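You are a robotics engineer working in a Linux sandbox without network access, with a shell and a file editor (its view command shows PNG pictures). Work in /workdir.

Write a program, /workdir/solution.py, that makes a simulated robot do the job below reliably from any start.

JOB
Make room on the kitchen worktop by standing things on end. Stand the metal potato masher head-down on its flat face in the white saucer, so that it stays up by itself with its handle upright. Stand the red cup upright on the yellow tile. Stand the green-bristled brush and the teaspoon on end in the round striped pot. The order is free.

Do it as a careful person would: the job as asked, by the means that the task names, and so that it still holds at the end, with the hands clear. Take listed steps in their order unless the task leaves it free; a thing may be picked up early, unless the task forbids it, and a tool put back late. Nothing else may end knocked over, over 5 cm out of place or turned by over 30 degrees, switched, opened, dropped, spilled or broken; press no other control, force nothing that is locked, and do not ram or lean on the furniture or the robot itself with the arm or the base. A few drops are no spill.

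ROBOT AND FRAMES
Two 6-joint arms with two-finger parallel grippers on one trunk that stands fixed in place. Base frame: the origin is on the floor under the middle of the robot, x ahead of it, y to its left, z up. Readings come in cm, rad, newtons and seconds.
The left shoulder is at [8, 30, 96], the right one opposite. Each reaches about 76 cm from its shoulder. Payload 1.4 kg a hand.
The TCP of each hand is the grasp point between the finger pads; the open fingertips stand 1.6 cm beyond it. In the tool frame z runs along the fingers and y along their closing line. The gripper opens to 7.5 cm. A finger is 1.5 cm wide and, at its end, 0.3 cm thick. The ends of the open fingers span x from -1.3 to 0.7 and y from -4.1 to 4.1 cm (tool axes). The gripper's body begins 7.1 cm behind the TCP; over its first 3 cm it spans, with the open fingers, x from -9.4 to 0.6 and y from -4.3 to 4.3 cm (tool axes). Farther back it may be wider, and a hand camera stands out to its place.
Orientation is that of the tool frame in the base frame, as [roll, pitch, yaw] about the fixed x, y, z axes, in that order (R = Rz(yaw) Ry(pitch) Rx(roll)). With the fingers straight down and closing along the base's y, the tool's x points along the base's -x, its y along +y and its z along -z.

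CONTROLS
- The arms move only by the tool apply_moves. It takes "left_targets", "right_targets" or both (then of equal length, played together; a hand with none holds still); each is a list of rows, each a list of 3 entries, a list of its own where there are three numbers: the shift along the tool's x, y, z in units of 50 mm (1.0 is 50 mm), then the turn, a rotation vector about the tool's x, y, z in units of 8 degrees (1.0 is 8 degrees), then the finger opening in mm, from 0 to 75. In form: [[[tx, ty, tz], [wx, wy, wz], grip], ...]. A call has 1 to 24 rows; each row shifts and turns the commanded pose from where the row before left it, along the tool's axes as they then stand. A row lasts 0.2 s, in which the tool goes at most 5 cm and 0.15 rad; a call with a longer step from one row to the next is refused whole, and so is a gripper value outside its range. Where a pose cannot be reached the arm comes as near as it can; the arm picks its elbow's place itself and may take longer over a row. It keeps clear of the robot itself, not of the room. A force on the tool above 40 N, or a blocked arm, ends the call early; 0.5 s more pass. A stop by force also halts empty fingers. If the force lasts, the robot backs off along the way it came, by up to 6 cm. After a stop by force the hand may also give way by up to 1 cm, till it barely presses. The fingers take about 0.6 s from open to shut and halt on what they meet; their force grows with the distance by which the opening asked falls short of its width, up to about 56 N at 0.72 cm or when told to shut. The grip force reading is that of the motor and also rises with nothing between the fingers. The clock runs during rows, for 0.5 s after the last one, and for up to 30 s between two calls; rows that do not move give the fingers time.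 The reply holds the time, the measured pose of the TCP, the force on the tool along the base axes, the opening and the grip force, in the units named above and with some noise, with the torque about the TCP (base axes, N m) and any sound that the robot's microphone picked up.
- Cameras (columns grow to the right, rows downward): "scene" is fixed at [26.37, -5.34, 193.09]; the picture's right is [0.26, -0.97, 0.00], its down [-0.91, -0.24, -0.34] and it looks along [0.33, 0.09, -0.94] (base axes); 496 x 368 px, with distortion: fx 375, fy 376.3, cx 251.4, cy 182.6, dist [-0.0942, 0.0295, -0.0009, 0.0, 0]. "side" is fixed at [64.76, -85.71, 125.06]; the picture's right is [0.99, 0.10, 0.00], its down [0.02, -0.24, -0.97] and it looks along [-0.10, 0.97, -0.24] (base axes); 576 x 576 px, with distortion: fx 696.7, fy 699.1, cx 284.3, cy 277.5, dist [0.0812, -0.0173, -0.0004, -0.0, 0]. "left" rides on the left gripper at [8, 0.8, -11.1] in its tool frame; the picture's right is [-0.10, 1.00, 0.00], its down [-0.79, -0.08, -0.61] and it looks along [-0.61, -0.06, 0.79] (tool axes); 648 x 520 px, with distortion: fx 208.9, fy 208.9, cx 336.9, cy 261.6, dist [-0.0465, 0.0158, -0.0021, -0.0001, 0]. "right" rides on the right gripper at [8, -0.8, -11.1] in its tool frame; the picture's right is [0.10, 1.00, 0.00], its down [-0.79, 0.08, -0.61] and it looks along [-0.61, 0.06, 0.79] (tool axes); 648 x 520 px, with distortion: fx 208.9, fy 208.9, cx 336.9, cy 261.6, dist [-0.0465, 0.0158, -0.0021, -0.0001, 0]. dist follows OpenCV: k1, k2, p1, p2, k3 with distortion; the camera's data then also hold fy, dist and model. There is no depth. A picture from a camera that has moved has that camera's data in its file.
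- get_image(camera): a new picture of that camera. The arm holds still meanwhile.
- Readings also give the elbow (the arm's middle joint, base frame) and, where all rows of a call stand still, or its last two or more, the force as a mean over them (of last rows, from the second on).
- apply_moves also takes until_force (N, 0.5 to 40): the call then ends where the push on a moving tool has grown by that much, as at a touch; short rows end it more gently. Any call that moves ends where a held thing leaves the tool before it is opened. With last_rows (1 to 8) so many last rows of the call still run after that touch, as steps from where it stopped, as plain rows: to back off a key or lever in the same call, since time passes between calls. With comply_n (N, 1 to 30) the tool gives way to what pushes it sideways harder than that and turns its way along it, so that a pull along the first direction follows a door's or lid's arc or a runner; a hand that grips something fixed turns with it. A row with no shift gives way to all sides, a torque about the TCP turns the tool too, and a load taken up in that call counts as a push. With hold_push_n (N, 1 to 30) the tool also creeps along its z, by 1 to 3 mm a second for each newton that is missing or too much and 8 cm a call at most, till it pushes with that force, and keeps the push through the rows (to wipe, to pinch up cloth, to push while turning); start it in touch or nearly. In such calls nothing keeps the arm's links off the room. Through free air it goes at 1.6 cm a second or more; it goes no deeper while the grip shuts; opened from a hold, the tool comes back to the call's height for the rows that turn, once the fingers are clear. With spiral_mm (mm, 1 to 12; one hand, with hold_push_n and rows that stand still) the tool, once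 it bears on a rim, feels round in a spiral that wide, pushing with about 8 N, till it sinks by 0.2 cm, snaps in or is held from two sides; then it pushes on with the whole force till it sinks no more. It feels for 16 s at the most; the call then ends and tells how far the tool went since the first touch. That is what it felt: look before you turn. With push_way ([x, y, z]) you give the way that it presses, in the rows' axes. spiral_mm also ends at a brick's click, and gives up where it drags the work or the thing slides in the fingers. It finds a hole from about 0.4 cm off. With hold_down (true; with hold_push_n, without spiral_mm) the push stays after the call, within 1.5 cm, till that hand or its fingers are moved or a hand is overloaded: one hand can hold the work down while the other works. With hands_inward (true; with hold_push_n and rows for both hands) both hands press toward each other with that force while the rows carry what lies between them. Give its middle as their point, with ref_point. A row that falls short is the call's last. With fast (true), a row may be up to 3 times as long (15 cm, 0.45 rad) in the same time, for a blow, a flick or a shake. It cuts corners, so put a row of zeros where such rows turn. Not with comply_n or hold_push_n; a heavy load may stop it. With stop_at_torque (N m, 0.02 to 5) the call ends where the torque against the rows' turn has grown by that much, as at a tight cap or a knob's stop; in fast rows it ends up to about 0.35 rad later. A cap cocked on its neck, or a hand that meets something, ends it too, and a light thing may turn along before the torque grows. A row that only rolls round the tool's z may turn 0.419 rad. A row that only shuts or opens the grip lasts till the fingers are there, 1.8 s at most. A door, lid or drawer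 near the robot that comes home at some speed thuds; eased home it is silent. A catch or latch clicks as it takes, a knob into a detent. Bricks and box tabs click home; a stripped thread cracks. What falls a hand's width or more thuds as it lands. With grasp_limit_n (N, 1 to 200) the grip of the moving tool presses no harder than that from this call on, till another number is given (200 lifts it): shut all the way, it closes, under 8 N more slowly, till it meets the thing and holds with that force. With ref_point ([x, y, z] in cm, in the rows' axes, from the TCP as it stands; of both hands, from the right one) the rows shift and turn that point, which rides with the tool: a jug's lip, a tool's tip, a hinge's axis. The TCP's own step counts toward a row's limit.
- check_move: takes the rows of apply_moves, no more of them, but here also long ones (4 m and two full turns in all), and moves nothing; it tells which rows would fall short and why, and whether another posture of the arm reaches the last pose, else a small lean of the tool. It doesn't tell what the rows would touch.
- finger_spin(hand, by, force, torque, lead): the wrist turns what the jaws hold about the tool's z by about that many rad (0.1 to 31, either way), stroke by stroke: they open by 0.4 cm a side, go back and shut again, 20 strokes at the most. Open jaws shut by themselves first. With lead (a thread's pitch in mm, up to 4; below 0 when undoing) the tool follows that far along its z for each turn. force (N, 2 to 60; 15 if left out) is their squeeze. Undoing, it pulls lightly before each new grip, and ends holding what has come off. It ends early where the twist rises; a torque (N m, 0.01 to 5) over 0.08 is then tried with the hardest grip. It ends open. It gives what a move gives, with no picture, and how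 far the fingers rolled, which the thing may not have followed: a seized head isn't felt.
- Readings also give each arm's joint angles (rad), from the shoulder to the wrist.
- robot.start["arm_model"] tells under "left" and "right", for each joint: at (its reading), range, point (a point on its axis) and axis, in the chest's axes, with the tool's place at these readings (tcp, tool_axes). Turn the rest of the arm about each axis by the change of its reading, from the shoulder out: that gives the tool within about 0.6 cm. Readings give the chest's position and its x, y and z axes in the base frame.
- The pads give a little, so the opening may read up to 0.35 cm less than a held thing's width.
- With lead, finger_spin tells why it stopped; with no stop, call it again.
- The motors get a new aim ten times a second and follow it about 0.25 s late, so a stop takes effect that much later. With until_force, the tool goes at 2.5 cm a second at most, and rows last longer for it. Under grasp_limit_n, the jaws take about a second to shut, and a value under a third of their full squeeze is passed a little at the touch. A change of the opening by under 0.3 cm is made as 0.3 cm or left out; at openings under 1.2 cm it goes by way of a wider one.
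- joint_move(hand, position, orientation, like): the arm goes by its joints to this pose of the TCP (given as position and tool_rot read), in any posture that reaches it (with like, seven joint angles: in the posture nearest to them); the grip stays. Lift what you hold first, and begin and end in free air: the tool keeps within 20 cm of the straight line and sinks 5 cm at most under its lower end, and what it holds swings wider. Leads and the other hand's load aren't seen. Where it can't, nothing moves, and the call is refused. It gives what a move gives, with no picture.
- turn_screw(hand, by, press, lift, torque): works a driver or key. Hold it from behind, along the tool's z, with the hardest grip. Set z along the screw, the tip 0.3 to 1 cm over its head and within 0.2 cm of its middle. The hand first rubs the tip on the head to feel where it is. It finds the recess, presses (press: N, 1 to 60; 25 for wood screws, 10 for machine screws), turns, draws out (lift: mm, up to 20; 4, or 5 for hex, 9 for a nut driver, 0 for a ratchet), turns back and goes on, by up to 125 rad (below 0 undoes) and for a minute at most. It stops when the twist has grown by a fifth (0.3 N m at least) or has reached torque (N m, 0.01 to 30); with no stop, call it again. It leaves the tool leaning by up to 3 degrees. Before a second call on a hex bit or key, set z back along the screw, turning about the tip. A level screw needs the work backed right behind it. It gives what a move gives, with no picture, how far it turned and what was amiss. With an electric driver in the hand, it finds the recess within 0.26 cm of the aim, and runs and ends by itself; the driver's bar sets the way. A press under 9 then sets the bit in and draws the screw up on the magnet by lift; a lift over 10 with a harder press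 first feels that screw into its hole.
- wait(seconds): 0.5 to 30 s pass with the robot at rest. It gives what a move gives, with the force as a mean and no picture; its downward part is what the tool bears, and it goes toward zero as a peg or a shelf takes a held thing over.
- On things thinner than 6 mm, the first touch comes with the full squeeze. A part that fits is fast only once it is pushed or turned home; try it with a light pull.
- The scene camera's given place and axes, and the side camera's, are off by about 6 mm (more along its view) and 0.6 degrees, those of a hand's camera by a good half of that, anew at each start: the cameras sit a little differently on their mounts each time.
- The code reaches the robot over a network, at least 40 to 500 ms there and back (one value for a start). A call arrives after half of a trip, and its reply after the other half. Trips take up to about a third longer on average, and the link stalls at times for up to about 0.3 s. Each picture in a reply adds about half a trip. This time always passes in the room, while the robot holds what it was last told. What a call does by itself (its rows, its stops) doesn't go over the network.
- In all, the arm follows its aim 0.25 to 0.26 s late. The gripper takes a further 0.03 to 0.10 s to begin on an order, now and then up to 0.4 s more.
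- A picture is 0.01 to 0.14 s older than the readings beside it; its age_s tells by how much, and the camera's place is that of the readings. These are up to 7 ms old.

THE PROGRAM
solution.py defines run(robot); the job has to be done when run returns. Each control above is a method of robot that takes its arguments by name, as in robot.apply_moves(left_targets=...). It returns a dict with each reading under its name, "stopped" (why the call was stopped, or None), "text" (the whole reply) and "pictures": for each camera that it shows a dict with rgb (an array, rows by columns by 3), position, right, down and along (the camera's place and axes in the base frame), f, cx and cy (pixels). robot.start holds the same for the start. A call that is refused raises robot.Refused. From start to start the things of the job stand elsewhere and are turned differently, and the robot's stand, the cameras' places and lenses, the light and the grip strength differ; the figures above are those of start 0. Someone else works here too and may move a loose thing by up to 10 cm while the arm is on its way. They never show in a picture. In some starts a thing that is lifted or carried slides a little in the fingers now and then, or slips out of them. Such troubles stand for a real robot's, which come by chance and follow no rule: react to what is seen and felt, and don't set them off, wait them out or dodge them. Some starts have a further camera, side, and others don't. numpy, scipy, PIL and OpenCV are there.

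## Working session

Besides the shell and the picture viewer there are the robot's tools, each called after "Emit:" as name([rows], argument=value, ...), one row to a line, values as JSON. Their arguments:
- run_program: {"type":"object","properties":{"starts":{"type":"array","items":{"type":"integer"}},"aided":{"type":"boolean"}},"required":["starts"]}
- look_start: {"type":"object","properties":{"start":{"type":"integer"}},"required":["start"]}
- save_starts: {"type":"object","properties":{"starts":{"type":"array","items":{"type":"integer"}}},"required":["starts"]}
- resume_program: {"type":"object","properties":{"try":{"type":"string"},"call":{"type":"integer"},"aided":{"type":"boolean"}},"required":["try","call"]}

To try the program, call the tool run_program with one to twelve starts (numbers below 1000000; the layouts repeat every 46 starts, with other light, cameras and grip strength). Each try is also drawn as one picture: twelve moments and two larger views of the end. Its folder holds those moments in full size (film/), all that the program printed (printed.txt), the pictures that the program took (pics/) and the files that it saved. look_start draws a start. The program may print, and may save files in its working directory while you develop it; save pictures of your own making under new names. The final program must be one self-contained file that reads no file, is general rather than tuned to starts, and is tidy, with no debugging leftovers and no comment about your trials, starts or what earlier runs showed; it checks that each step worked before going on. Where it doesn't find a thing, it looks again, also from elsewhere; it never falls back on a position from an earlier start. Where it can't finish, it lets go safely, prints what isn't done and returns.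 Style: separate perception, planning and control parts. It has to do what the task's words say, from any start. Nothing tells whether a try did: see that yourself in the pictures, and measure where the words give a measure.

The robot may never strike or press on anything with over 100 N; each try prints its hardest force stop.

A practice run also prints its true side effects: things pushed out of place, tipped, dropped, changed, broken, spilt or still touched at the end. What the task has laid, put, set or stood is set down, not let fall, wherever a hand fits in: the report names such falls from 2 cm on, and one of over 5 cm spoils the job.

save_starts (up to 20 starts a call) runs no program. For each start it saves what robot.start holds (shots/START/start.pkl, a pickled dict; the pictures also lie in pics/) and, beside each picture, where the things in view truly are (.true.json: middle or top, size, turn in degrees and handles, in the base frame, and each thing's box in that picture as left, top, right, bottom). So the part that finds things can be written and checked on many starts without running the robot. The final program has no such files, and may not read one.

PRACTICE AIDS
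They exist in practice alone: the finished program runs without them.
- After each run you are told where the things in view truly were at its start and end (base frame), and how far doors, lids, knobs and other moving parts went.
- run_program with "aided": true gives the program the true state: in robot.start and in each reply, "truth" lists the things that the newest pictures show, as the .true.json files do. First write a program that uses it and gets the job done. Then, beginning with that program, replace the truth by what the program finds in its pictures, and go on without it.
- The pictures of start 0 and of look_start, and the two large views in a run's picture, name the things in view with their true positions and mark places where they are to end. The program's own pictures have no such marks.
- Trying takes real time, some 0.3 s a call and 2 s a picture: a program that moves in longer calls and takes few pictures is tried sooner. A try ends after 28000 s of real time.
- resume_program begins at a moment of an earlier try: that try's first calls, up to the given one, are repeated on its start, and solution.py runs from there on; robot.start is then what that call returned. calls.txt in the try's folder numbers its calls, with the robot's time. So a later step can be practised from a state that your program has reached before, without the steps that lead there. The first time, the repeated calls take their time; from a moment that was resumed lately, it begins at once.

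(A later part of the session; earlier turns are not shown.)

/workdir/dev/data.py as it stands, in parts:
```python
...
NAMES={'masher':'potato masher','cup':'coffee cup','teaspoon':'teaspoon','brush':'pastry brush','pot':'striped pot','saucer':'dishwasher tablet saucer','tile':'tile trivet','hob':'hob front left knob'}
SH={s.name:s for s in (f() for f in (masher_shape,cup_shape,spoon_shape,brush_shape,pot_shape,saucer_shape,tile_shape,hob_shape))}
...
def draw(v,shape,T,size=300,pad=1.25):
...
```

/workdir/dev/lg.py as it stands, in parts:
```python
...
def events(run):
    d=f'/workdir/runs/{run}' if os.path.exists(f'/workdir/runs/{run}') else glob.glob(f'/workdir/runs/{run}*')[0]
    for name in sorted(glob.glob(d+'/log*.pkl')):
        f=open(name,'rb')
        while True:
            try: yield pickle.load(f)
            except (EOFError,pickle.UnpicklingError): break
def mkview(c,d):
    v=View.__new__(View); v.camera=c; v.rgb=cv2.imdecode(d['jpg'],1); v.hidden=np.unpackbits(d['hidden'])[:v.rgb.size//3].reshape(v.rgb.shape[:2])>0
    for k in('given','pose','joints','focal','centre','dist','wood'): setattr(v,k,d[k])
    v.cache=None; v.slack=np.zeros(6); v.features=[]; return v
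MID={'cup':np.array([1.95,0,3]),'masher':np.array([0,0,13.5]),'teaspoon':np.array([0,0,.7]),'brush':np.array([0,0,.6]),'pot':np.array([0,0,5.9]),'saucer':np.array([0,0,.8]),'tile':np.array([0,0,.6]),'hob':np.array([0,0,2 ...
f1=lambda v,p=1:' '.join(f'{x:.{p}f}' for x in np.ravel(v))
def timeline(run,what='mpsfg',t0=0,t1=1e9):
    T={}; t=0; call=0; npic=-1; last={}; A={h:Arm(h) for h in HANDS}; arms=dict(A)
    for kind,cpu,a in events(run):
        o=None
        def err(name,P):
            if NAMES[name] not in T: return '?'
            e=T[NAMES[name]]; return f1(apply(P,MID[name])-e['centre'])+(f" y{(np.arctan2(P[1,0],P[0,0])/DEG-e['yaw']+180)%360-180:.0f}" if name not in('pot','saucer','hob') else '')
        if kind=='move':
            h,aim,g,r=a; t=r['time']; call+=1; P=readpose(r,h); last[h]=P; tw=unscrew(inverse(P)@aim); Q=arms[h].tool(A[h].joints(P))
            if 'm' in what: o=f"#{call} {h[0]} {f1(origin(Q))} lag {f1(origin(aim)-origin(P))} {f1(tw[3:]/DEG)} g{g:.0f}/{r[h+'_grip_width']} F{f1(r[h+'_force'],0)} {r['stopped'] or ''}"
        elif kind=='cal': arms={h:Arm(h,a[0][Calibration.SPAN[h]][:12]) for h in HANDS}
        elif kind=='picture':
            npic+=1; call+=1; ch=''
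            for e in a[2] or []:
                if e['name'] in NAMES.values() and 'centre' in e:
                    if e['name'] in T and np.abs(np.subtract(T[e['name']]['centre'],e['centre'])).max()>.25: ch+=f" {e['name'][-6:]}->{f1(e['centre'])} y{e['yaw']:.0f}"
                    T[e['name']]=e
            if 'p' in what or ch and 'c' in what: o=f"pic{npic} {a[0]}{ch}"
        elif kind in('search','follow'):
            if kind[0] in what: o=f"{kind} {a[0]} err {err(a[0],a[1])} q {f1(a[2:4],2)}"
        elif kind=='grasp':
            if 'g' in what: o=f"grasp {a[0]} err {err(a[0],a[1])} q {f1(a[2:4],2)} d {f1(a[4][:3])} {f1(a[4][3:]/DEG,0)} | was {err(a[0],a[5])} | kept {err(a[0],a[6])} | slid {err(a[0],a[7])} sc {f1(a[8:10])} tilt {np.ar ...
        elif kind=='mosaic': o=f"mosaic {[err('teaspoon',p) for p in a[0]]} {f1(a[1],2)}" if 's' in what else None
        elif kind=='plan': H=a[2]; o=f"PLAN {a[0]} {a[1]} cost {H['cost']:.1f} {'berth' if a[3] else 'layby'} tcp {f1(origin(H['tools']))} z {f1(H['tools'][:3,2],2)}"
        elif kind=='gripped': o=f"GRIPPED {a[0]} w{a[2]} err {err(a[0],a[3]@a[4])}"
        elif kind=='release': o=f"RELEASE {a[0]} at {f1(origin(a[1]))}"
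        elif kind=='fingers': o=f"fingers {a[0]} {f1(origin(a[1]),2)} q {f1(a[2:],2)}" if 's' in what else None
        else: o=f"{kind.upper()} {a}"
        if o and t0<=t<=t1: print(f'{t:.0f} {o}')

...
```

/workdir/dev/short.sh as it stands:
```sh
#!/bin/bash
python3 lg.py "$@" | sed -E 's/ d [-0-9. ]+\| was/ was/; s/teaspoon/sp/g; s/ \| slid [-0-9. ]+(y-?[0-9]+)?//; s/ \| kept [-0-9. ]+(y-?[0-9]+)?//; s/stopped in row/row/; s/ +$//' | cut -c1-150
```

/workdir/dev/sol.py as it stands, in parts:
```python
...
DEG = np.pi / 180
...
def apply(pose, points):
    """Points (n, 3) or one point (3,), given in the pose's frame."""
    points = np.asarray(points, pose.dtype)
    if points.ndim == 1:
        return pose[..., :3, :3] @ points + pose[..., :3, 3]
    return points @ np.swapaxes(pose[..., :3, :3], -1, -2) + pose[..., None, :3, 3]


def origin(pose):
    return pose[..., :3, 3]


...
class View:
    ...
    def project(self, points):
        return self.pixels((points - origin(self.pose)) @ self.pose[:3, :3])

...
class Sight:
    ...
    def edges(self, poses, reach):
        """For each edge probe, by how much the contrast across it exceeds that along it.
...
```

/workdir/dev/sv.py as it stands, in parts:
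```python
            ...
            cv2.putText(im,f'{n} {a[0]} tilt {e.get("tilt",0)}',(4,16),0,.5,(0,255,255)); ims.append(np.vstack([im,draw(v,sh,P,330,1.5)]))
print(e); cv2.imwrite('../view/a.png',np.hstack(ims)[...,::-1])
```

```bash
cd /workdir/dev; export OMP_NUM_THREADS=1 OPENBLAS_NUM_THREADS=1; python3 - <<'E'
s=open('lg.py').read()
s=s.replace("""        else: o=f"{kind.upper()} {a}\"""","""        elif kind=='lean': o=f"LEAN {f1(a[0][:2]/DEG)} foot {f1(origin(a[1])) if len(a)>1 else ''}"
        elif kind=='sink': o=f"SINK {a[0]:.1f}"
        else: o=f"{kind.upper()} {a}\"""").replace("if NAMES[name] not in T: return '?'","if NAMES[name] not in T: return '@'+f1(apply(P,MID[name]))+f' y{np.arctan2(P[1,0],P[0,0])/DEG:.0f}'")
open('lg.py','w').write(s)
E
for r in 232 251 258 259 263 271; do echo $r $(python3 lg.py 014_start$r x | grep -E "LEAN|SINK" | tr '\n' ';'); done; bash short.sh 014_start232 x | cut -c1-110; bash short.sh 014_start263 g 170 450| cut -c1-110;  bash short.sh 014_start258 g 170 330| cut -c1-130
```

```text
232 155 LEAN 1.7 5.5 foot 74.7 22.9 91.5;172 LEAN 1.4 6.5 foot 75.2 23.2 91.4;190 LEAN -4.1 -2.2 foot 75.7 23.8 91.1;421 SINK 0.3;550 SINK 0.2;
251 128 LEAN 1.3 0.4 foot 69.6 17.6 91.6;237 SINK -0.1;297 SINK -0.1;
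258 137 LEAN 0.9 -0.2 foot 75.0 17.9 91.4;332 SINK 0.2;401 SINK -0.1;
259 127 LEAN 6.0 -0.6 foot 74.1 22.3 91.5;143 LEAN -3.1 -0.8 foot 75.1 22.2 91.3;233 SINK -0.0;298 SINK -0.1;
263 139 LEAN 0.6 -0.4 foot 74.7 22.8 91.3;330 SINK 0.2;417 SINK 0.1;
271 133 LEAN 4.8 -0.3 foot 75.2 22.3 91.2;150 LEAN -0.4 6.8 foot 75.9 22.0 91.5;160 LEAN -2.3 0.3 foot 75.7 22.5 91.4;269 SINK -0.0;388 SINK 0.4;
94 PLAN masher left cost 1.4 berth tcp 0.0 0.0 20.0 z -0.91 0.41 0.09
115 GRIPPED masher w0.43 err @61.8 2.3 104.6 y156
155 LEAN 1.7 5.5 foot 74.7 22.9 91.5
172 LEAN 1.4 6.5 foot 75.2 23.2 91.4
190 LEAN -4.1 -2.2 foot 75.7 23.8 91.1
205 RELEASE masher at 75.2 23.7 91.1
210 PLAN cup right cost 1.1 berth tcp -0.1 0.1 4.6 z 0.61 -0.61 -0.50
222 SETBACK ('the cup is not where it was',)
246 PLAN cup right cost 1.1 berth tcp -0.1 0.1 4.6 z 0.61 -0.61 -0.50
262 GRIPPED cup w6.36 err @53.7 -16.3 94.0 y92
277 RELEASE cup at 69.9 -12.3 92.5
281 PLAN sp left cost 6.3 layby tcp -4.9 0.0 1.3 z 0.71 0.00 -0.71
307 GRIPPED sp w0.7 err @54.1 12.1 91.9 y-26
331 RELEASE sp at 49.5 6.9 91.3
336 PLAN sp right cost 3.0 berth tcp -6.2 0.0 1.4 z 0.50 -0.00 -0.87
363 GRIPPED sp w0.79 err @49.8 7.0 92.1 y-14
421 SINK 0.3
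421 RELEASE sp at 48.5 -0.3 99.1
426 PLAN brush left cost 7.1 layby tcp -3.4 0.0 1.5 z 0.42 0.00 -0.91
449 GRIPPED brush w1.57 err @51.1 30.0 91.8 y12
479 RELEASE brush at 44.7 19.6 91.1
484 PLAN brush left cost 2.9 berth tcp 3.4 0.0 1.6 z 0.17 0.00 -0.98
509 GRIPPED brush w3.49 err @44.6 18.7 91.8 y-75
550 SINK 0.2
550 RELEASE brush at 48.1 -1.6 102.1
176 RELEASE cup at 67.7 -10.7 92.2
180 PLAN sp left cost 3.0 berth tcp -6.1 -0.1 1.5 z 0.42 0.07 -0.91
205 GRIPPED sp w0.0 err @45.2 17.4 92.1 y28
209 SETBACK ('the fingers did not close on the sp',)
222 PLAN sp right cost 4.2 berth tcp -6.3 0.3 1.4 z 0.54 -0.20 -0.82
243 GRIPPED sp w0.17 err @48.6 11.4 92.1 y-8
269 grasp sp err @46.7 -1.6 111.4 y-142 q 1.62 0.18 was @47.9 -1.2 111.5 y-124 | kept @47.8 -0.5 111.5 y-124 |
272 SETBACK ('the pot is not where it was',)
318 grasp sp err @55.0 -6.6 112.5 y66 q 1.65 0.22 was @54.8 -6.8 112.6 y63 | kept @54.8 -6.8 112.6 y63 | slid 
324 grasp sp err @54.8 -6.6 106.7 y159 q 1.07 0.23 was @54.7 -6.6 106.5 y96 | kept @54.7 -6.6 106.5 y96 | slid
330 SINK 0.2
330 RELEASE sp at 54.8 -7.2 98.9
364 PLAN brush left cost 4.8 berth tcp -3.8 -0.0 1.6 z -0.17 0.00 -0.98
376 GRIPPED brush w1.6 err @48.5 27.0 91.6 y-169
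406 grasp brush err @53.3 -6.8 115.9 y148 q 1.17 0.37 was @53.7 -7.1 115.9 y145 | kept @53.7 -7.1 115.9 y145 |
412 grasp brush err @53.6 -7.4 110.0 y131 q 1.00 0.37 was @53.6 -7.2 110.0 y143 | kept @53.6 -7.2 110.0 y143 |
417 SINK 0.1
417 RELEASE brush at 54.2 -7.6 102.1
175 RELEASE cup at 67.6 -14.9 92.2
179 PLAN sp right cost 8.0 layby tcp -0.2 0.1 1.4 z 0.47 -0.17 -0.87
199 GRIPPED sp w0.19 err @44.6 9.9 92.1 y61
223 grasp sp err @51.9 -23.1 95.4 y70 q 1.12 0.22 was @52.0 -23.5 95.0 y66 | kept @51.6 -23.3 95.4 y66 | slid @51.9 -23.1 95.4 y70
230 RELEASE sp at 51.6 -23.5 92.3
244 PLAN sp right cost 2.5 berth tcp -6.2 0.1 1.4 z 0.49 -0.09 -0.87
267 GRIPPED sp w0.8 err @53.4 -23.7 92.1 y70
295 grasp sp err @49.8 -6.1 111.4 y-8 q 1.77 0.21 was @48.6 -6.3 111.5 y-136 | kept @48.6 -6.3 111.5 y-136 | slid @49.8 -6.1 111.4
298 SETBACK ('the sp or its place has shifted',)
317 grasp sp err @48.4 -6.2 111.7 y156 q 1.80 0.20 was @48.3 -6.1 111.7 y-159 | kept @48.3 -6.1 111.7 y-159 | slid @48.4 -6.2 111.
326 grasp sp err @48.2 -5.9 107.0 y-60 q 1.10 0.20 was @48.3 -5.9 106.7 y-19 | kept @48.3 -5.9 106.7 y-19 | slid @48.2 -5.9 107.0 
```

View /workdir/runs/014_start259/film.png

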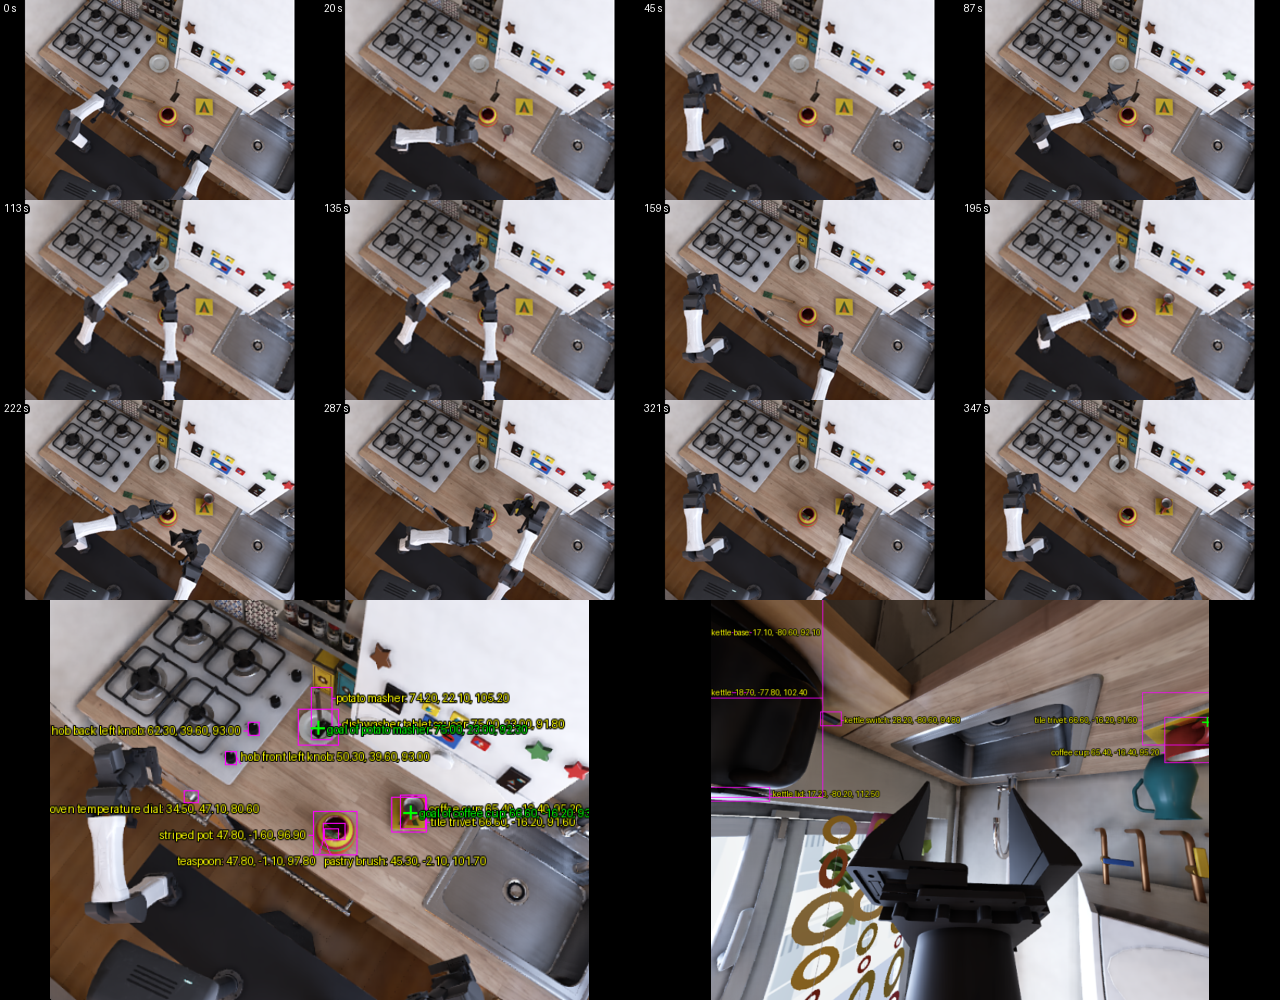

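```bash
cd /workdir/dev; export OMP_NUM_THREADS=1 OPENBLAS_NUM_THREADS=1; cat > lv.py <<'E'
from lg import *
cols=[]
for run in sys.argv[1:]:
    V=[]
    for kind,cpu,a in events(run):
        if kind=='move': V=[]
        if kind=='picture': V.append(mkview(a[0],a[1]))
        if kind=='lean':
            ims=[]
            for v in V:
                im=v.rgb.copy(); uv=v.project(apply(a[1],SH['masher'].edges[:,0]))
                if v is V[0]:
                    ax=v.project(apply(a[1],np.array([[0,0,z] for z in np.arange(14,27.1,1)])))
                    im=cv2.resize(im,None,fx=1.5,fy=1.5); 
                    for p in ax: cv2.circle(im,tuple(np.rint(p*1.5+.25).astype(int).tolist()),2,(0,255,255),-1)
                    ims.append(np.ascontiguousarray(im[230:780,360:640][::-1,::-1]))
                else: ims.append(draw(v,SH['masher'],a[1],280,1.1))
            cv2.putText(ims[0],f1(a[0][:2]/DEG),(4,16),0,.6,(255,0,0),2); cols.append(np.vstack(ims))
cv2.imwrite('../view/a.png',np.hstack(cols)[...,::-1])
E
python3 lv.py 014_start232 014_start271
```

```text
(no output)
```

View /workdir/view/a.png

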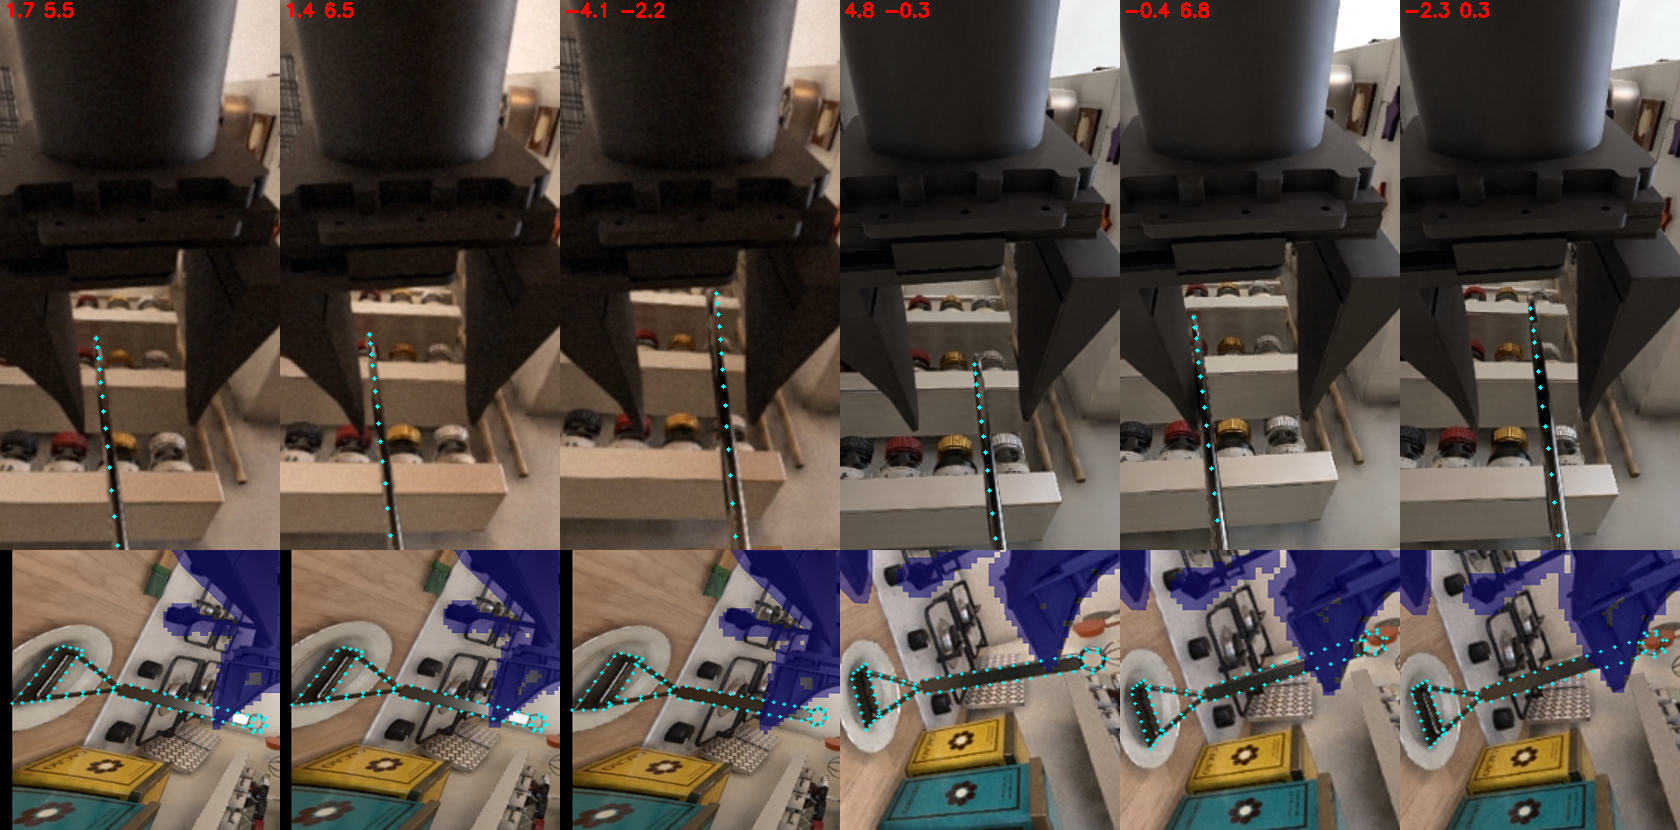

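```bash
cd /workdir; ls; wc -l src/*.py; cat dev/build.sh
```

```text
dev
pics
runs
shots
solution.py
src
src_009
src_011
src_012
start0
view
    27 src/p0_header.py
   196 src/p1_geometry.py
   254 src/p2_shapes.py
   124 src/p3_views.py
   190 src/p4_calib.py
   204 src/p5_fit.py
   365 src/p6_world.py
   483 src/p7_plan.py
   324 src/p8_control.py
   163 src/p9_job.py
  2330 total
#!/bin/bash
cd /workdir; cat src/p*.py > dev/sol.py; cat dev/sol.py dev/logger.py $1 > solution.py; python3 -m pyflakes solution.py 2>/dev/null; python3 -c "import ast;ast.parse(open('solution.py').read())"
```

```bash
cd /workdir; cat src/p9*.py
```

```text
# ======================================================================
# The job
# ======================================================================

class Job:
    """Surveys the worktop, then stands each thing in its place until all are seen there."""

    ROUNDS, ATTEMPTS, SEARCHES = 2, 14, 8
    # For each look of the survey: the middle of a patch of worktop, and the way to the camera.
    SURVEY = (((60, 15), (-1, 1, 1)), ((45, 15), (-0.3, 0, 1)), ((65, -5), (-1, 0, 0.5)),
              ((50, 0), (-1, -0.5, 1)), ((75, 10), (-1, 0, 0.3)))

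    def __init__(self, robot):
        self.motion = Motion(robot)
        self.eyes = Eyes(robot, self.motion)
        self.world = self.eyes.world
        self.handler = Handler(self.motion, self.eyes)
        self.planner = Planner(self.eyes, self.handler.rests)
        self.things = [self.world.masher, self.world.cup, self.world.spoon, self.world.brush]
        self.visited = {hand: [] for hand in HANDS}
        self.attempts, self.searches = collections.Counter(), collections.Counter()
        self.random = np.random.default_rng(0)

    def view_from(self, hand, centre, radius, direction):
        """Take a hand to a new viewpoint on a patch of the worktop."""
        patch = np.r_[ring(radius, WORKTOP, 8)[0], ring(radius / 3, WORKTOP, 3)[0]] + [*centre, 0]
        if self.handler.watch(hand, patch, direction, self.world.screens(), unlike=self.visited[hand]):
            self.visited[hand].append(self.motion.joints[hand])

    def survey(self):
        for hand, arm in self.motion.arms.items():
            raised = tool_pose([29, 30 * arm.side, max(100, self.motion.aim[hand][2, 3])], 0, 0)
            self.motion.travel(hand, [arm.joints(raised), self.handler.rests[hand]])
        self.eyes.picture("scene")
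        for hand, arm in self.motion.arms.items():
            mirror = np.array([1, arm.side, 1])
            self.eyes.picture(hand)
            for centre, direction in self.SURVEY:
                self.view_from(hand, centre * mirror[:2], 12, direction * mirror)
                self.eyes.picture(hand)
            self.handler.rest(hand)
        self.eyes.calibrate()

    def seek(self, thing):
        """Look for a lost thing from more and more places, mostly about where it was."""
        self.visited = {hand: [] for hand in HANDS}
        while thing.lost:
            self.searches[thing] += 1
            if self.searches[thing] > self.SEARCHES:
                raise Setback(f"the {thing.name} is not to be found")
            centre, radius = self.random.uniform((45, -25), (70, 25)), 12
            if thing.pose is not None and self.searches[thing] % 3:
                centre, radius = thing.pose[:2, 3], 8
            free = [hand for hand in HANDS if not any(held.hand == hand for held in self.things)]
            hand = free[int(centre[1] + self.random.normal(0, 10) < 0) % len(free)]
            self.view_from(hand, centre, radius, UP + self.random.normal(size=3) / 3)
            self.eyes.look([hand], thing)
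            self.handler.rest(hand)
            if thing.lost:
                self.eyes.look(["scene"], thing)
        self.searches[thing] = 0

    def take(self, thing):
        """Pick a thing up; gives the place that the grip was chosen for."""
        plans = self.planner.plans(thing, may_detour=self.attempts[thing] < self.ATTEMPTS - 3)
        if not plans:
            self.attempts[thing] += 2
            raise Setback(f"no way to take the {thing.name}")
        plan = plans[0]
        note("plan", thing.name, plan.hand, plan.hold, plan.place.base is not None)
        self.handler.pick(plan.hand, thing, plan.hold)
        return plan.place

    def put(self, thing, *places):
        """Set a held thing down at the first of the places that it can get to."""
        for place in places:
            down = self.handler.placement(thing, place)
            if down is not None:
                return self.handler.put(thing, place, down)
        raise Setback(f"the {thing.name} can't be set down as it sits in the hand")

    def move(self, thing):
        """Take a thing to its berth, or to a layby from which it can get there."""
        goal = berth(self.world, thing)
        for needed in (self.world.hob, goal.base, thing):
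            self.seek(needed)
        if self.world.in_place(thing):
            return
        place = goal if thing.hand else self.take(thing)
        hand = thing.hand
        self.put(thing, place, self.planner.anywhere(thing))
        self.eyes.look([hand, opposite(hand), "scene"], thing, goal.base)

    def recover(self):
        """After a setback: see to a hand that has lost its load, clear the view and look anew."""
        for thing in self.things:
            if thing.hand and not self.motion.holds_something(thing.hand):
                hand = thing.hand
                with contextlib.suppress(Setback):
                    self.handler.let_go(thing)
                if not thing.stowed:
                    thing.lose()
                self.eyes.look([hand, "scene"], thing)
        if not any(thing.hand for thing in self.things):
            self.park()

    def park(self):
        for hand in HANDS:
            with contextlib.suppress(Setback):
                self.handler.rest(hand)
        self.eyes.look(["scene"])

    def give_up(self, thing):
        """Get rid of a held thing safely."""
        for _ in range(3):
            if thing.hand:
                try:
                    self.put(thing, self.planner.anywhere(thing))
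                except Setback:
                    self.recover()
        if thing.hand:
            tool = self.eyes.tool(thing.hand)
            height = thing.foot(tool @ thing.grasp)[2] - WORKTOP
            with contextlib.suppress(Setback):
                self.handler.glide(thing.hand, shift(-height * UP) @ tool)
            with contextlib.suppress(Setback):
                self.handler.let_go(thing)

    def due(self):
        """The things that are still to be moved, a held one first."""
        things = [thing for thing in self.things if not self.world.in_place(thing)
                  and self.attempts[thing] < self.ATTEMPTS and self.searches[thing] <= self.SEARCHES]
        return sorted(things, key=lambda thing: not thing.hand)

    def attempt(self, thing):
        self.attempts[thing] += 1
        try:
            self.move(thing)
        except Setback as setback:
            print(f"Setback: {setback}.")
            note("setback", str(setback))
            self.recover()
        if thing not in self.due():
            self.give_up(thing)
        if not self.due():
            self.park()

    def run(self):
        """What can't be done in the first round may be possible once the rest is out of the way."""
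        self.survey()
        for _ in range(self.ROUNDS):
            self.attempts.clear()
            self.searches.clear()
            while self.due():
                self.attempt(self.due()[0])
        undone = [thing.name for thing in self.things if not self.world.in_place(thing)]
        print("Not done: " + ", ".join(undone) if undone else "All four things stand in their places.")


def run(robot):
    Job(robot).run()
```

```bash
cd /workdir; cat src/p8*.py
```

```text
# ======================================================================
# Control: moving the arms and the fingers
# ======================================================================

class Motion:
    """Moves the arms, in terms of their joint readings, and works the fingers.

    aim and opening are what is commanded, joints and width what is read. The joints trail
    their command by their friction; sense is the way in which each one last went.
    """

    ROWS, ROW_LIMITS = 24, (4.5, 0.14)
    FRICTION, REVERSAL, MOST_LAG = np.array([3.5, 10, 7, 6, 5, 4.5]) / 1000, 0.006, 0.06

    def __init__(self, robot):
        self.robot = robot
        self.arms = {hand: Arm(hand) for hand in HANDS}
        self.joints, self.width = {}, {}
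        self.aim = self._read(robot.start)
        self.opening = {hand: 7.5 for hand in HANDS}
        self.sense = {hand: np.zeros(6) for hand in HANDS}

    def _read(self, reply):
        poses = {}
        for hand in HANDS:
            poses[hand] = shift(reply[hand + "_position"])
            poses[hand][:3, :3] = Rotation.from_euler("xyz", reply[hand + "_tool_rot"]).as_matrix()
            self.joints[hand] = self.arms[hand].joints(poses[hand])
            self.width[hand] = reply[hand + "_grip_width"]
        return poses

    def _play(self, hand, poses, openings):
        """One call, with a row for each pose."""
        steps = unscrew(inverse(np.concatenate([[self.aim[hand]], poses[:-1]])) @ poses)
        rows = [[(step[:3] / 5).tolist(), (step[3:] / (8 * DEG)).tolist(), 10 * float(opening)]
                for step, opening in zip(steps, np.broadcast_to(openings, len(steps)))]
        try:
            reply = self.robot.apply_moves(**{hand + "_targets": rows})
        except self.robot.Refused as refusal:
            raise Setback(f"a move was refused: {refusal}") from refusal
        read = self._read(reply)
        note("move", hand, poses[-1], rows[-1][2], reply)
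        self.opening[hand] = rows[-1][2] / 10
        self.aim[hand] = read[hand] if reply["stopped"] else poses[-1]
        if reply["stopped"]:
            self.sense[hand] = np.zeros(6)
            raise Setback(f"the {hand} arm was stopped: {reply['stopped']}")

    def _commands(self, hand, path):
        """What to command so that the joints follow a dense path from where they are."""
        arm, senses = self.arms[hand], [self.sense[hand]]
        for step in np.diff([self.joints[hand], *path], axis=0):
            senses.append(np.clip(senses[-1] + step / self.REVERSAL, -1, 1))
        self.sense[hand] = senses[-1]
        aimed = arm.joints(self.aim[hand])
        lag = np.clip(aimed - self.joints[hand], -self.MOST_LAG, self.MOST_LAG)
        commands = path + lag + self.FRICTION * (np.array(senses[1:]) - senses[0])
        return arm.within_limits(np.array([aimed, *commands]))

    def follow(self, hand, path, pace):
        """Go along a dense path of postures, easing in and out."""
        commands = self._commands(hand, path)
        poses = self.arms[hand].tool(commands)
        steps = np.linalg.norm(unscrew(inverse(poses[:-1]) @ poses[1:]).reshape(-1, 2, 3), axis=2)
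        marks = np.r_[0, np.cumsum(np.max(steps / self.ROW_LIMITS, axis=1) / pace + 1e-6)]
        calls = int(marks[-1] // (self.ROWS - 3)) + 1
        rows = np.arange(int(marks[-1] / calls) + 3)
        shares = np.cumsum(np.minimum(3, 1 + np.minimum(rows, rows[::-1])))
        for call in range(calls):
            at = marks[-1] * (call + shares / shares[-1]) / calls
            postures = np.stack([np.interp(at, marks, joint) for joint in commands.T], 1)
            self._play(hand, self.arms[hand].tool(postures), self.opening[hand])

    def travel(self, hand, corners, pace=1.0):
        """Go straight in joint space from corner to corner."""
        for corner in corners:
            self.follow(hand, np.linspace(self.joints[hand], corner, 41)[1:], pace)

    def miss(self, hand, q):
        return offset(*self.arms[hand].tool([q, self.joints[hand]]))

    def rests_at(self, hand, q):
        """Whether an arm, found at these joint readings, has stood still since its last ones."""
        still = self.miss(hand, q) < 0.35
        if not still:
            self.joints[hand] = q
        return still

    def holds_something(self, hand):
        return self.opening[hand] == 0 and self.width[hand] > 0.05

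    def _fingers(self, hand, openings):
        self._play(hand, np.tile(self.aim[hand], (len(openings), 1, 1)), openings)

    def grip(self, hand):
        """Close in slowly, then squeeze."""
        self._fingers(hand, [*np.arange(self.opening[hand], 0.9, -0.5)[1:], 0, 0])

    def release(self, hand, opening):
        """Ease the squeeze, then open slowly."""
        first = min(max(self.width[hand], 0.9) + 0.3, opening)
        self._fingers(hand, [*np.arange(first, opening - 0.3, 0.6), opening, opening])


class Handler:
    """Picks things up and sets them down, watching as it goes."""

    PACE_WITH_LOAD, PACE_NEAR = 0.6, 0.25
    CLOSE, BLOCKED, MOST_REAIM = 0.25, 1.3, 2.2
    ASIDE, PARTED = 4.0, 5.0
    MOST_LEAN, SHIFT_PER_LEAN = 3.5 * DEG, 7.0

    def __init__(self, motion, eyes):
        self.motion, self.eyes, self.world = motion, eyes, eyes.world
        self.rests = {hand: arm.joints(tool_pose([30, 47 * arm.side, 113], 35 * DEG * arm.side, 45 * DEG))
                      for hand, arm in motion.arms.items()}

    def arm(self, hand):
        return self.eyes.calibration.arms[hand]

    def go(self, hand, q):
        """Travel along a free route. An empty hand opens on the way."""
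        space = Space(self.eyes, hand)
        if not space.load:
            self.motion.opening[hand] = 7.5
        route = space.route(self.motion.joints[hand], q, self.motion.width[hand] if space.load else 7.5)
        if route is None:
            raise Setback(f"no free way for the {hand} arm")
        self.motion.travel(hand, route, self.PACE_WITH_LOAD if space.load else 1.0)

    def rest(self, hand):
        if self.motion.miss(hand, self.rests[hand]) > 3:
            self.go(hand, self.rests[hand])

    def glide(self, hand, goal, corrections=0):
        """Move the tool straight to a pose; gives how far it stays off."""
        start = self.eyes.tool(hand)
        shares = np.linspace(0, 1, 21)[1:, None]
        path = self.arm(hand).joints(start @ screw(shares * unscrew(inverse(start) @ goal)))
        if offset(start, goal) > self.CLOSE:
            self.motion.follow(hand, path, self.PACE_NEAR)
        for _ in range(corrections):
            if self.CLOSE < self.motion.miss(hand, path[-1]) < 2 * self.BLOCKED:
                self.motion.follow(hand, path[-1:], self.PACE_NEAR)
        return offset(self.eyes.tool(hand), goal)

    def reach(self, hand, goal, corrections=1):
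        if self.glide(hand, goal, corrections) > self.BLOCKED:
            raise Setback(f"the {hand} hand does not get to where it should")

    def watch(self, hand, points, direction, screens=(), keep_off=None, unlike=()):
        """Bring a hand's camera to where it sees the points; false if there is no way."""
        space = Space(self.eyes, hand, keep_off)
        for q in space.viewpoints(points, direction, screens, unlike)[:4]:
            with contextlib.suppress(Setback):
                self.go(hand, q)
                return True
        return False

    def _sight(self, thing, planned, cameras):
        """Look at a thing that is about to be gripped."""
        self.eyes.look(cameras, thing)
        if thing.lost or thing.moved(planned) > 1.2:
            raise Setback(f"the {thing.name} is not where it was")

    def pick(self, hand, thing, hold):
        planned, opening = thing.pose, spread_for(hold.width)
        self.rest(opposite(hand))
        self.go(hand, self.arm(hand).joints(planned @ hold.tools @ shift(0, 0, -APPROACH)))
        self._sight(thing, planned, [hand, "scene"])
        self.motion.opening[hand] = opening
        try:
            self.reach(hand, thing.pose @ hold.tools @ shift(0, 0, -2.5))
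            self._sight(thing, planned, [hand])
            self.reach(hand, thing.pose @ hold.tools, 2)
            self.motion.grip(hand)
            note("gripped", thing.name, hand, self.motion.width[hand], self.eyes.tool(hand), inverse(hold.seated))
            if not self.motion.holds_something(hand) or self.motion.width[hand] > opening - 0.4:
                raise Setback(f"the fingers did not close on the {thing.name}")
        except Setback:
            thing.misses += [hold.tools] * (not thing.lost)
            thing.lose()
            self.back_off(hand, opening)
            raise
        error = between_pads(inverse(self.eyes.tool(hand)) @ thing.pose @ hold.tools)
        thing.hand, thing.grasp = hand, error @ inverse(hold.seated)
        self.glide(hand, shift(LIFT * UP) @ self.eyes.tool(hand), 1)

    def back_off(self, hand, opening, rise=0.0):
        self.motion.release(hand, opening)
        self.glide(hand, withdrawn(self.eyes.tool(hand), rise))

    def placement(self, thing, place):
        """The tool pose with which to set the held thing down, or None."""
        hand, other = thing.hand, opposite(thing.hand)
        seated = inverse(thing.grasp)[None]
        hold = Hold(seated, seated, np.array([self.motion.width[hand]]), np.zeros(1), np.zeros(1))
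        rest = Body.centres(self.arm(other).links(self.rests[other]), 7.5)
        tools = best_placements(Space(self.eyes, hand, rest), thing, place, hold,
                                self.motion.joints[hand])[1]
        return tools[0] if len(tools) else None

    def _watch_placing(self, thing, down, heights):
        """Bring the free hand's camera to see a placing from the side, the foot above all.

        Gives its picture of the background, taken with the thing drawn back.
        """
        hand, other = thing.hand, opposite(thing.hand)
        path = np.array([shift(height * UP) @ down for height in (*heights, 0)])
        back = withdrawn(path)
        balls = Body.centres(self.arm(hand).links(self.arm(hand).joints(np.r_[path, back])), 3.0)
        points = apply(path @ thing.grasp, thing.shape.hull[:10]).reshape(-1, 3)
        points = np.r_[points[self.world.above_rim(points)],
                       ring(3.5, 0, 10)[0] + thing.foot(path[0] @ thing.grasp)]
        side = unit(np.cross(down[:3, 2], UP) + 0.01 * Y)
        side *= np.sign(side @ (self.arm(other).base - origin(down)))
        self.watch(other, points, side + 0.5 * UP, self.world.screens(thing), balls.reshape(-1, 3))
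        self.glide(hand, path[0] @ shift(0, 0, -self.ASIDE))
        backdrop = self.eyes.picture(other)
        self.glide(hand, path[0])
        return backdrop

    def _check_placing(self, thing, place, cameras, backdrop):
        """Look at a held thing and at its base."""
        hand = thing.hand
        if not self.motion.holds_something(hand):
            raise Setback(f"the {thing.name} is no longer in the hand")
        views = self.eyes.look(cameras, place.base)
        if backdrop:
            self.world.follow_grasp(thing, views[:2], backdrop, self.eyes.tool(hand), self.motion.width[hand])
        if place.base and place.base.lost:
            raise Setback(f"the {place.base.name} is not where it was")

    def _line_up(self, thing, place, down, backdrop):
        """Bring a held thing down stop by stop over its place; gives the tool's pose for the end."""
        hand, aim = thing.hand, down
        stance = shift(-place.centre) @ down @ thing.grasp
        cameras = [opposite(hand), hand] if backdrop else [hand]
        for n, height in enumerate(place.stops):
            if n:
                self.reach(hand, shift(height * UP) @ aim)
            self._check_placing(thing, place, cameras + ["scene"] * (n == 0), backdrop)
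            aim = thing.lined_up(aim @ thing.grasp, shift(place.centre) @ stance) @ inverse(thing.grasp)
            if offset(aim, down) > self.MOST_REAIM:
                raise Setback(f"the {thing.name} or its place has shifted")
            self.reach(hand, shift(height * UP) @ aim, 1 + (n == 0))
        return aim

    def put(self, thing, place, down):
        """Carry a thing to a place and set it down there, with the tool at about the pose down."""
        hand = thing.hand
        hover = shift(place.stops[0] * UP) @ down
        if offset(self.eyes.tool(hand), hover) > 5:
            self.rest(opposite(hand))
        self.go(hand, self.arm(hand).joints(hover))
        try:
            backdrop = None if thing is self.world.cup else self._watch_placing(thing, down, place.stops)
            aim = shift(-place.press * UP) @ self._line_up(thing, place, down, backdrop)
            if place.base is self.world.pot:
                self._sink(thing, aim, place.stops[-1])
            else:
                self.glide(hand, aim)
        except Setback:
            if self.motion.holds_something(hand):
                tool = self.eyes.tool(hand)
                self.glide(hand, shift(max(hover[2, 3] - tool[2, 3], 0) * UP) @ tool)
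            raise
        if place.base is self.world.saucer:
            self._balance(thing, place, backdrop)
        self.let_go(thing, place.rise)

    def _sink(self, thing, down, height):
        """Lower a thing from a height to the pot's floor.

        Where it lands on what is in there, it is swung about the mouth and tried beside that.
        """
        hand, space = thing.hand, Space(self.eyes, thing.hand)
        mouth = self.world.pot.pose @ shift(self.world.POT_RIM * UP)
        tilts = np.r_[[0 * UP], ring(12 * DEG, 0, 6)[0][[1, 4, 0, 3, 2, 5]], [0 * UP]]
        for tilt, slack in zip(tilts, np.linspace(1.2, 2.6, len(tilts))):
            swing = mouth @ screw(np.r_[0, 0, 0, tilt]) @ inverse(mouth)
            above, below = swing @ shift(height * UP) @ down, swing @ down
            q = self.arm(hand).joints(np.array([above, below]))
            if tilt.any() and space.clearance(q, self.motion.width[hand]).min() < 0:
                continue
            self.glide(hand, above)
            self.glide(hand, below, 1)
            note("sink", self.eyes.tool(hand)[2, 3] - below[2, 3])
            if self.eyes.tool(hand)[2, 3] - below[2, 3] < slack:
                return
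            self.glide(hand, above)
        raise Setback(f"the {thing.name} does not go down into the pot")

    def _balance(self, thing, place, backdrop):
        """Part the fingers to see if a thing stands by itself.

        One that leans has its foot on the saucer's slope, and is moved the way that it leans.
        """
        hand = thing.hand
        for _ in range(3):
            self.motion.release(hand, self.PARTED)
            pose = self.world.stance(thing, self.eyes.look([hand, opposite(hand)]), backdrop)
            lean = pose[:3, 2] * (1, 1, 0)
            note("lean", lean, pose)
            if np.linalg.norm(lean) < self.MOST_LEAN:
                return
            tool, seat = self.eyes.tool(hand), pose @ inverse(thing.grasp)
            self.glide(hand, tool @ between_pads(inverse(tool) @ seat), 1)
            self.motion.grip(hand)
            if not self.motion.holds_something(hand):
                raise Setback(f"the {thing.name} has tipped over")
            thing.grasp = between_pads(inverse(self.eyes.tool(hand)) @ seat) @ thing.grasp
            down = shift(self.SHIFT_PER_LEAN * lean) @ levelled(pose) @ inverse(thing.grasp)
            self.glide(hand, shift(place.stops[-1] * UP) @ down, 2)
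            self.glide(hand, shift(-place.press * UP) @ down)

    def let_go(self, thing, rise=0.0):
        hand = thing.hand
        thing.pose = self.eyes.tool(hand) @ thing.grasp
        note("release", thing.name, thing.pose)
        self.world.set_down(thing)
        self.back_off(hand, spread_for(max(self.motion.width[hand], 0.7)), rise)
```

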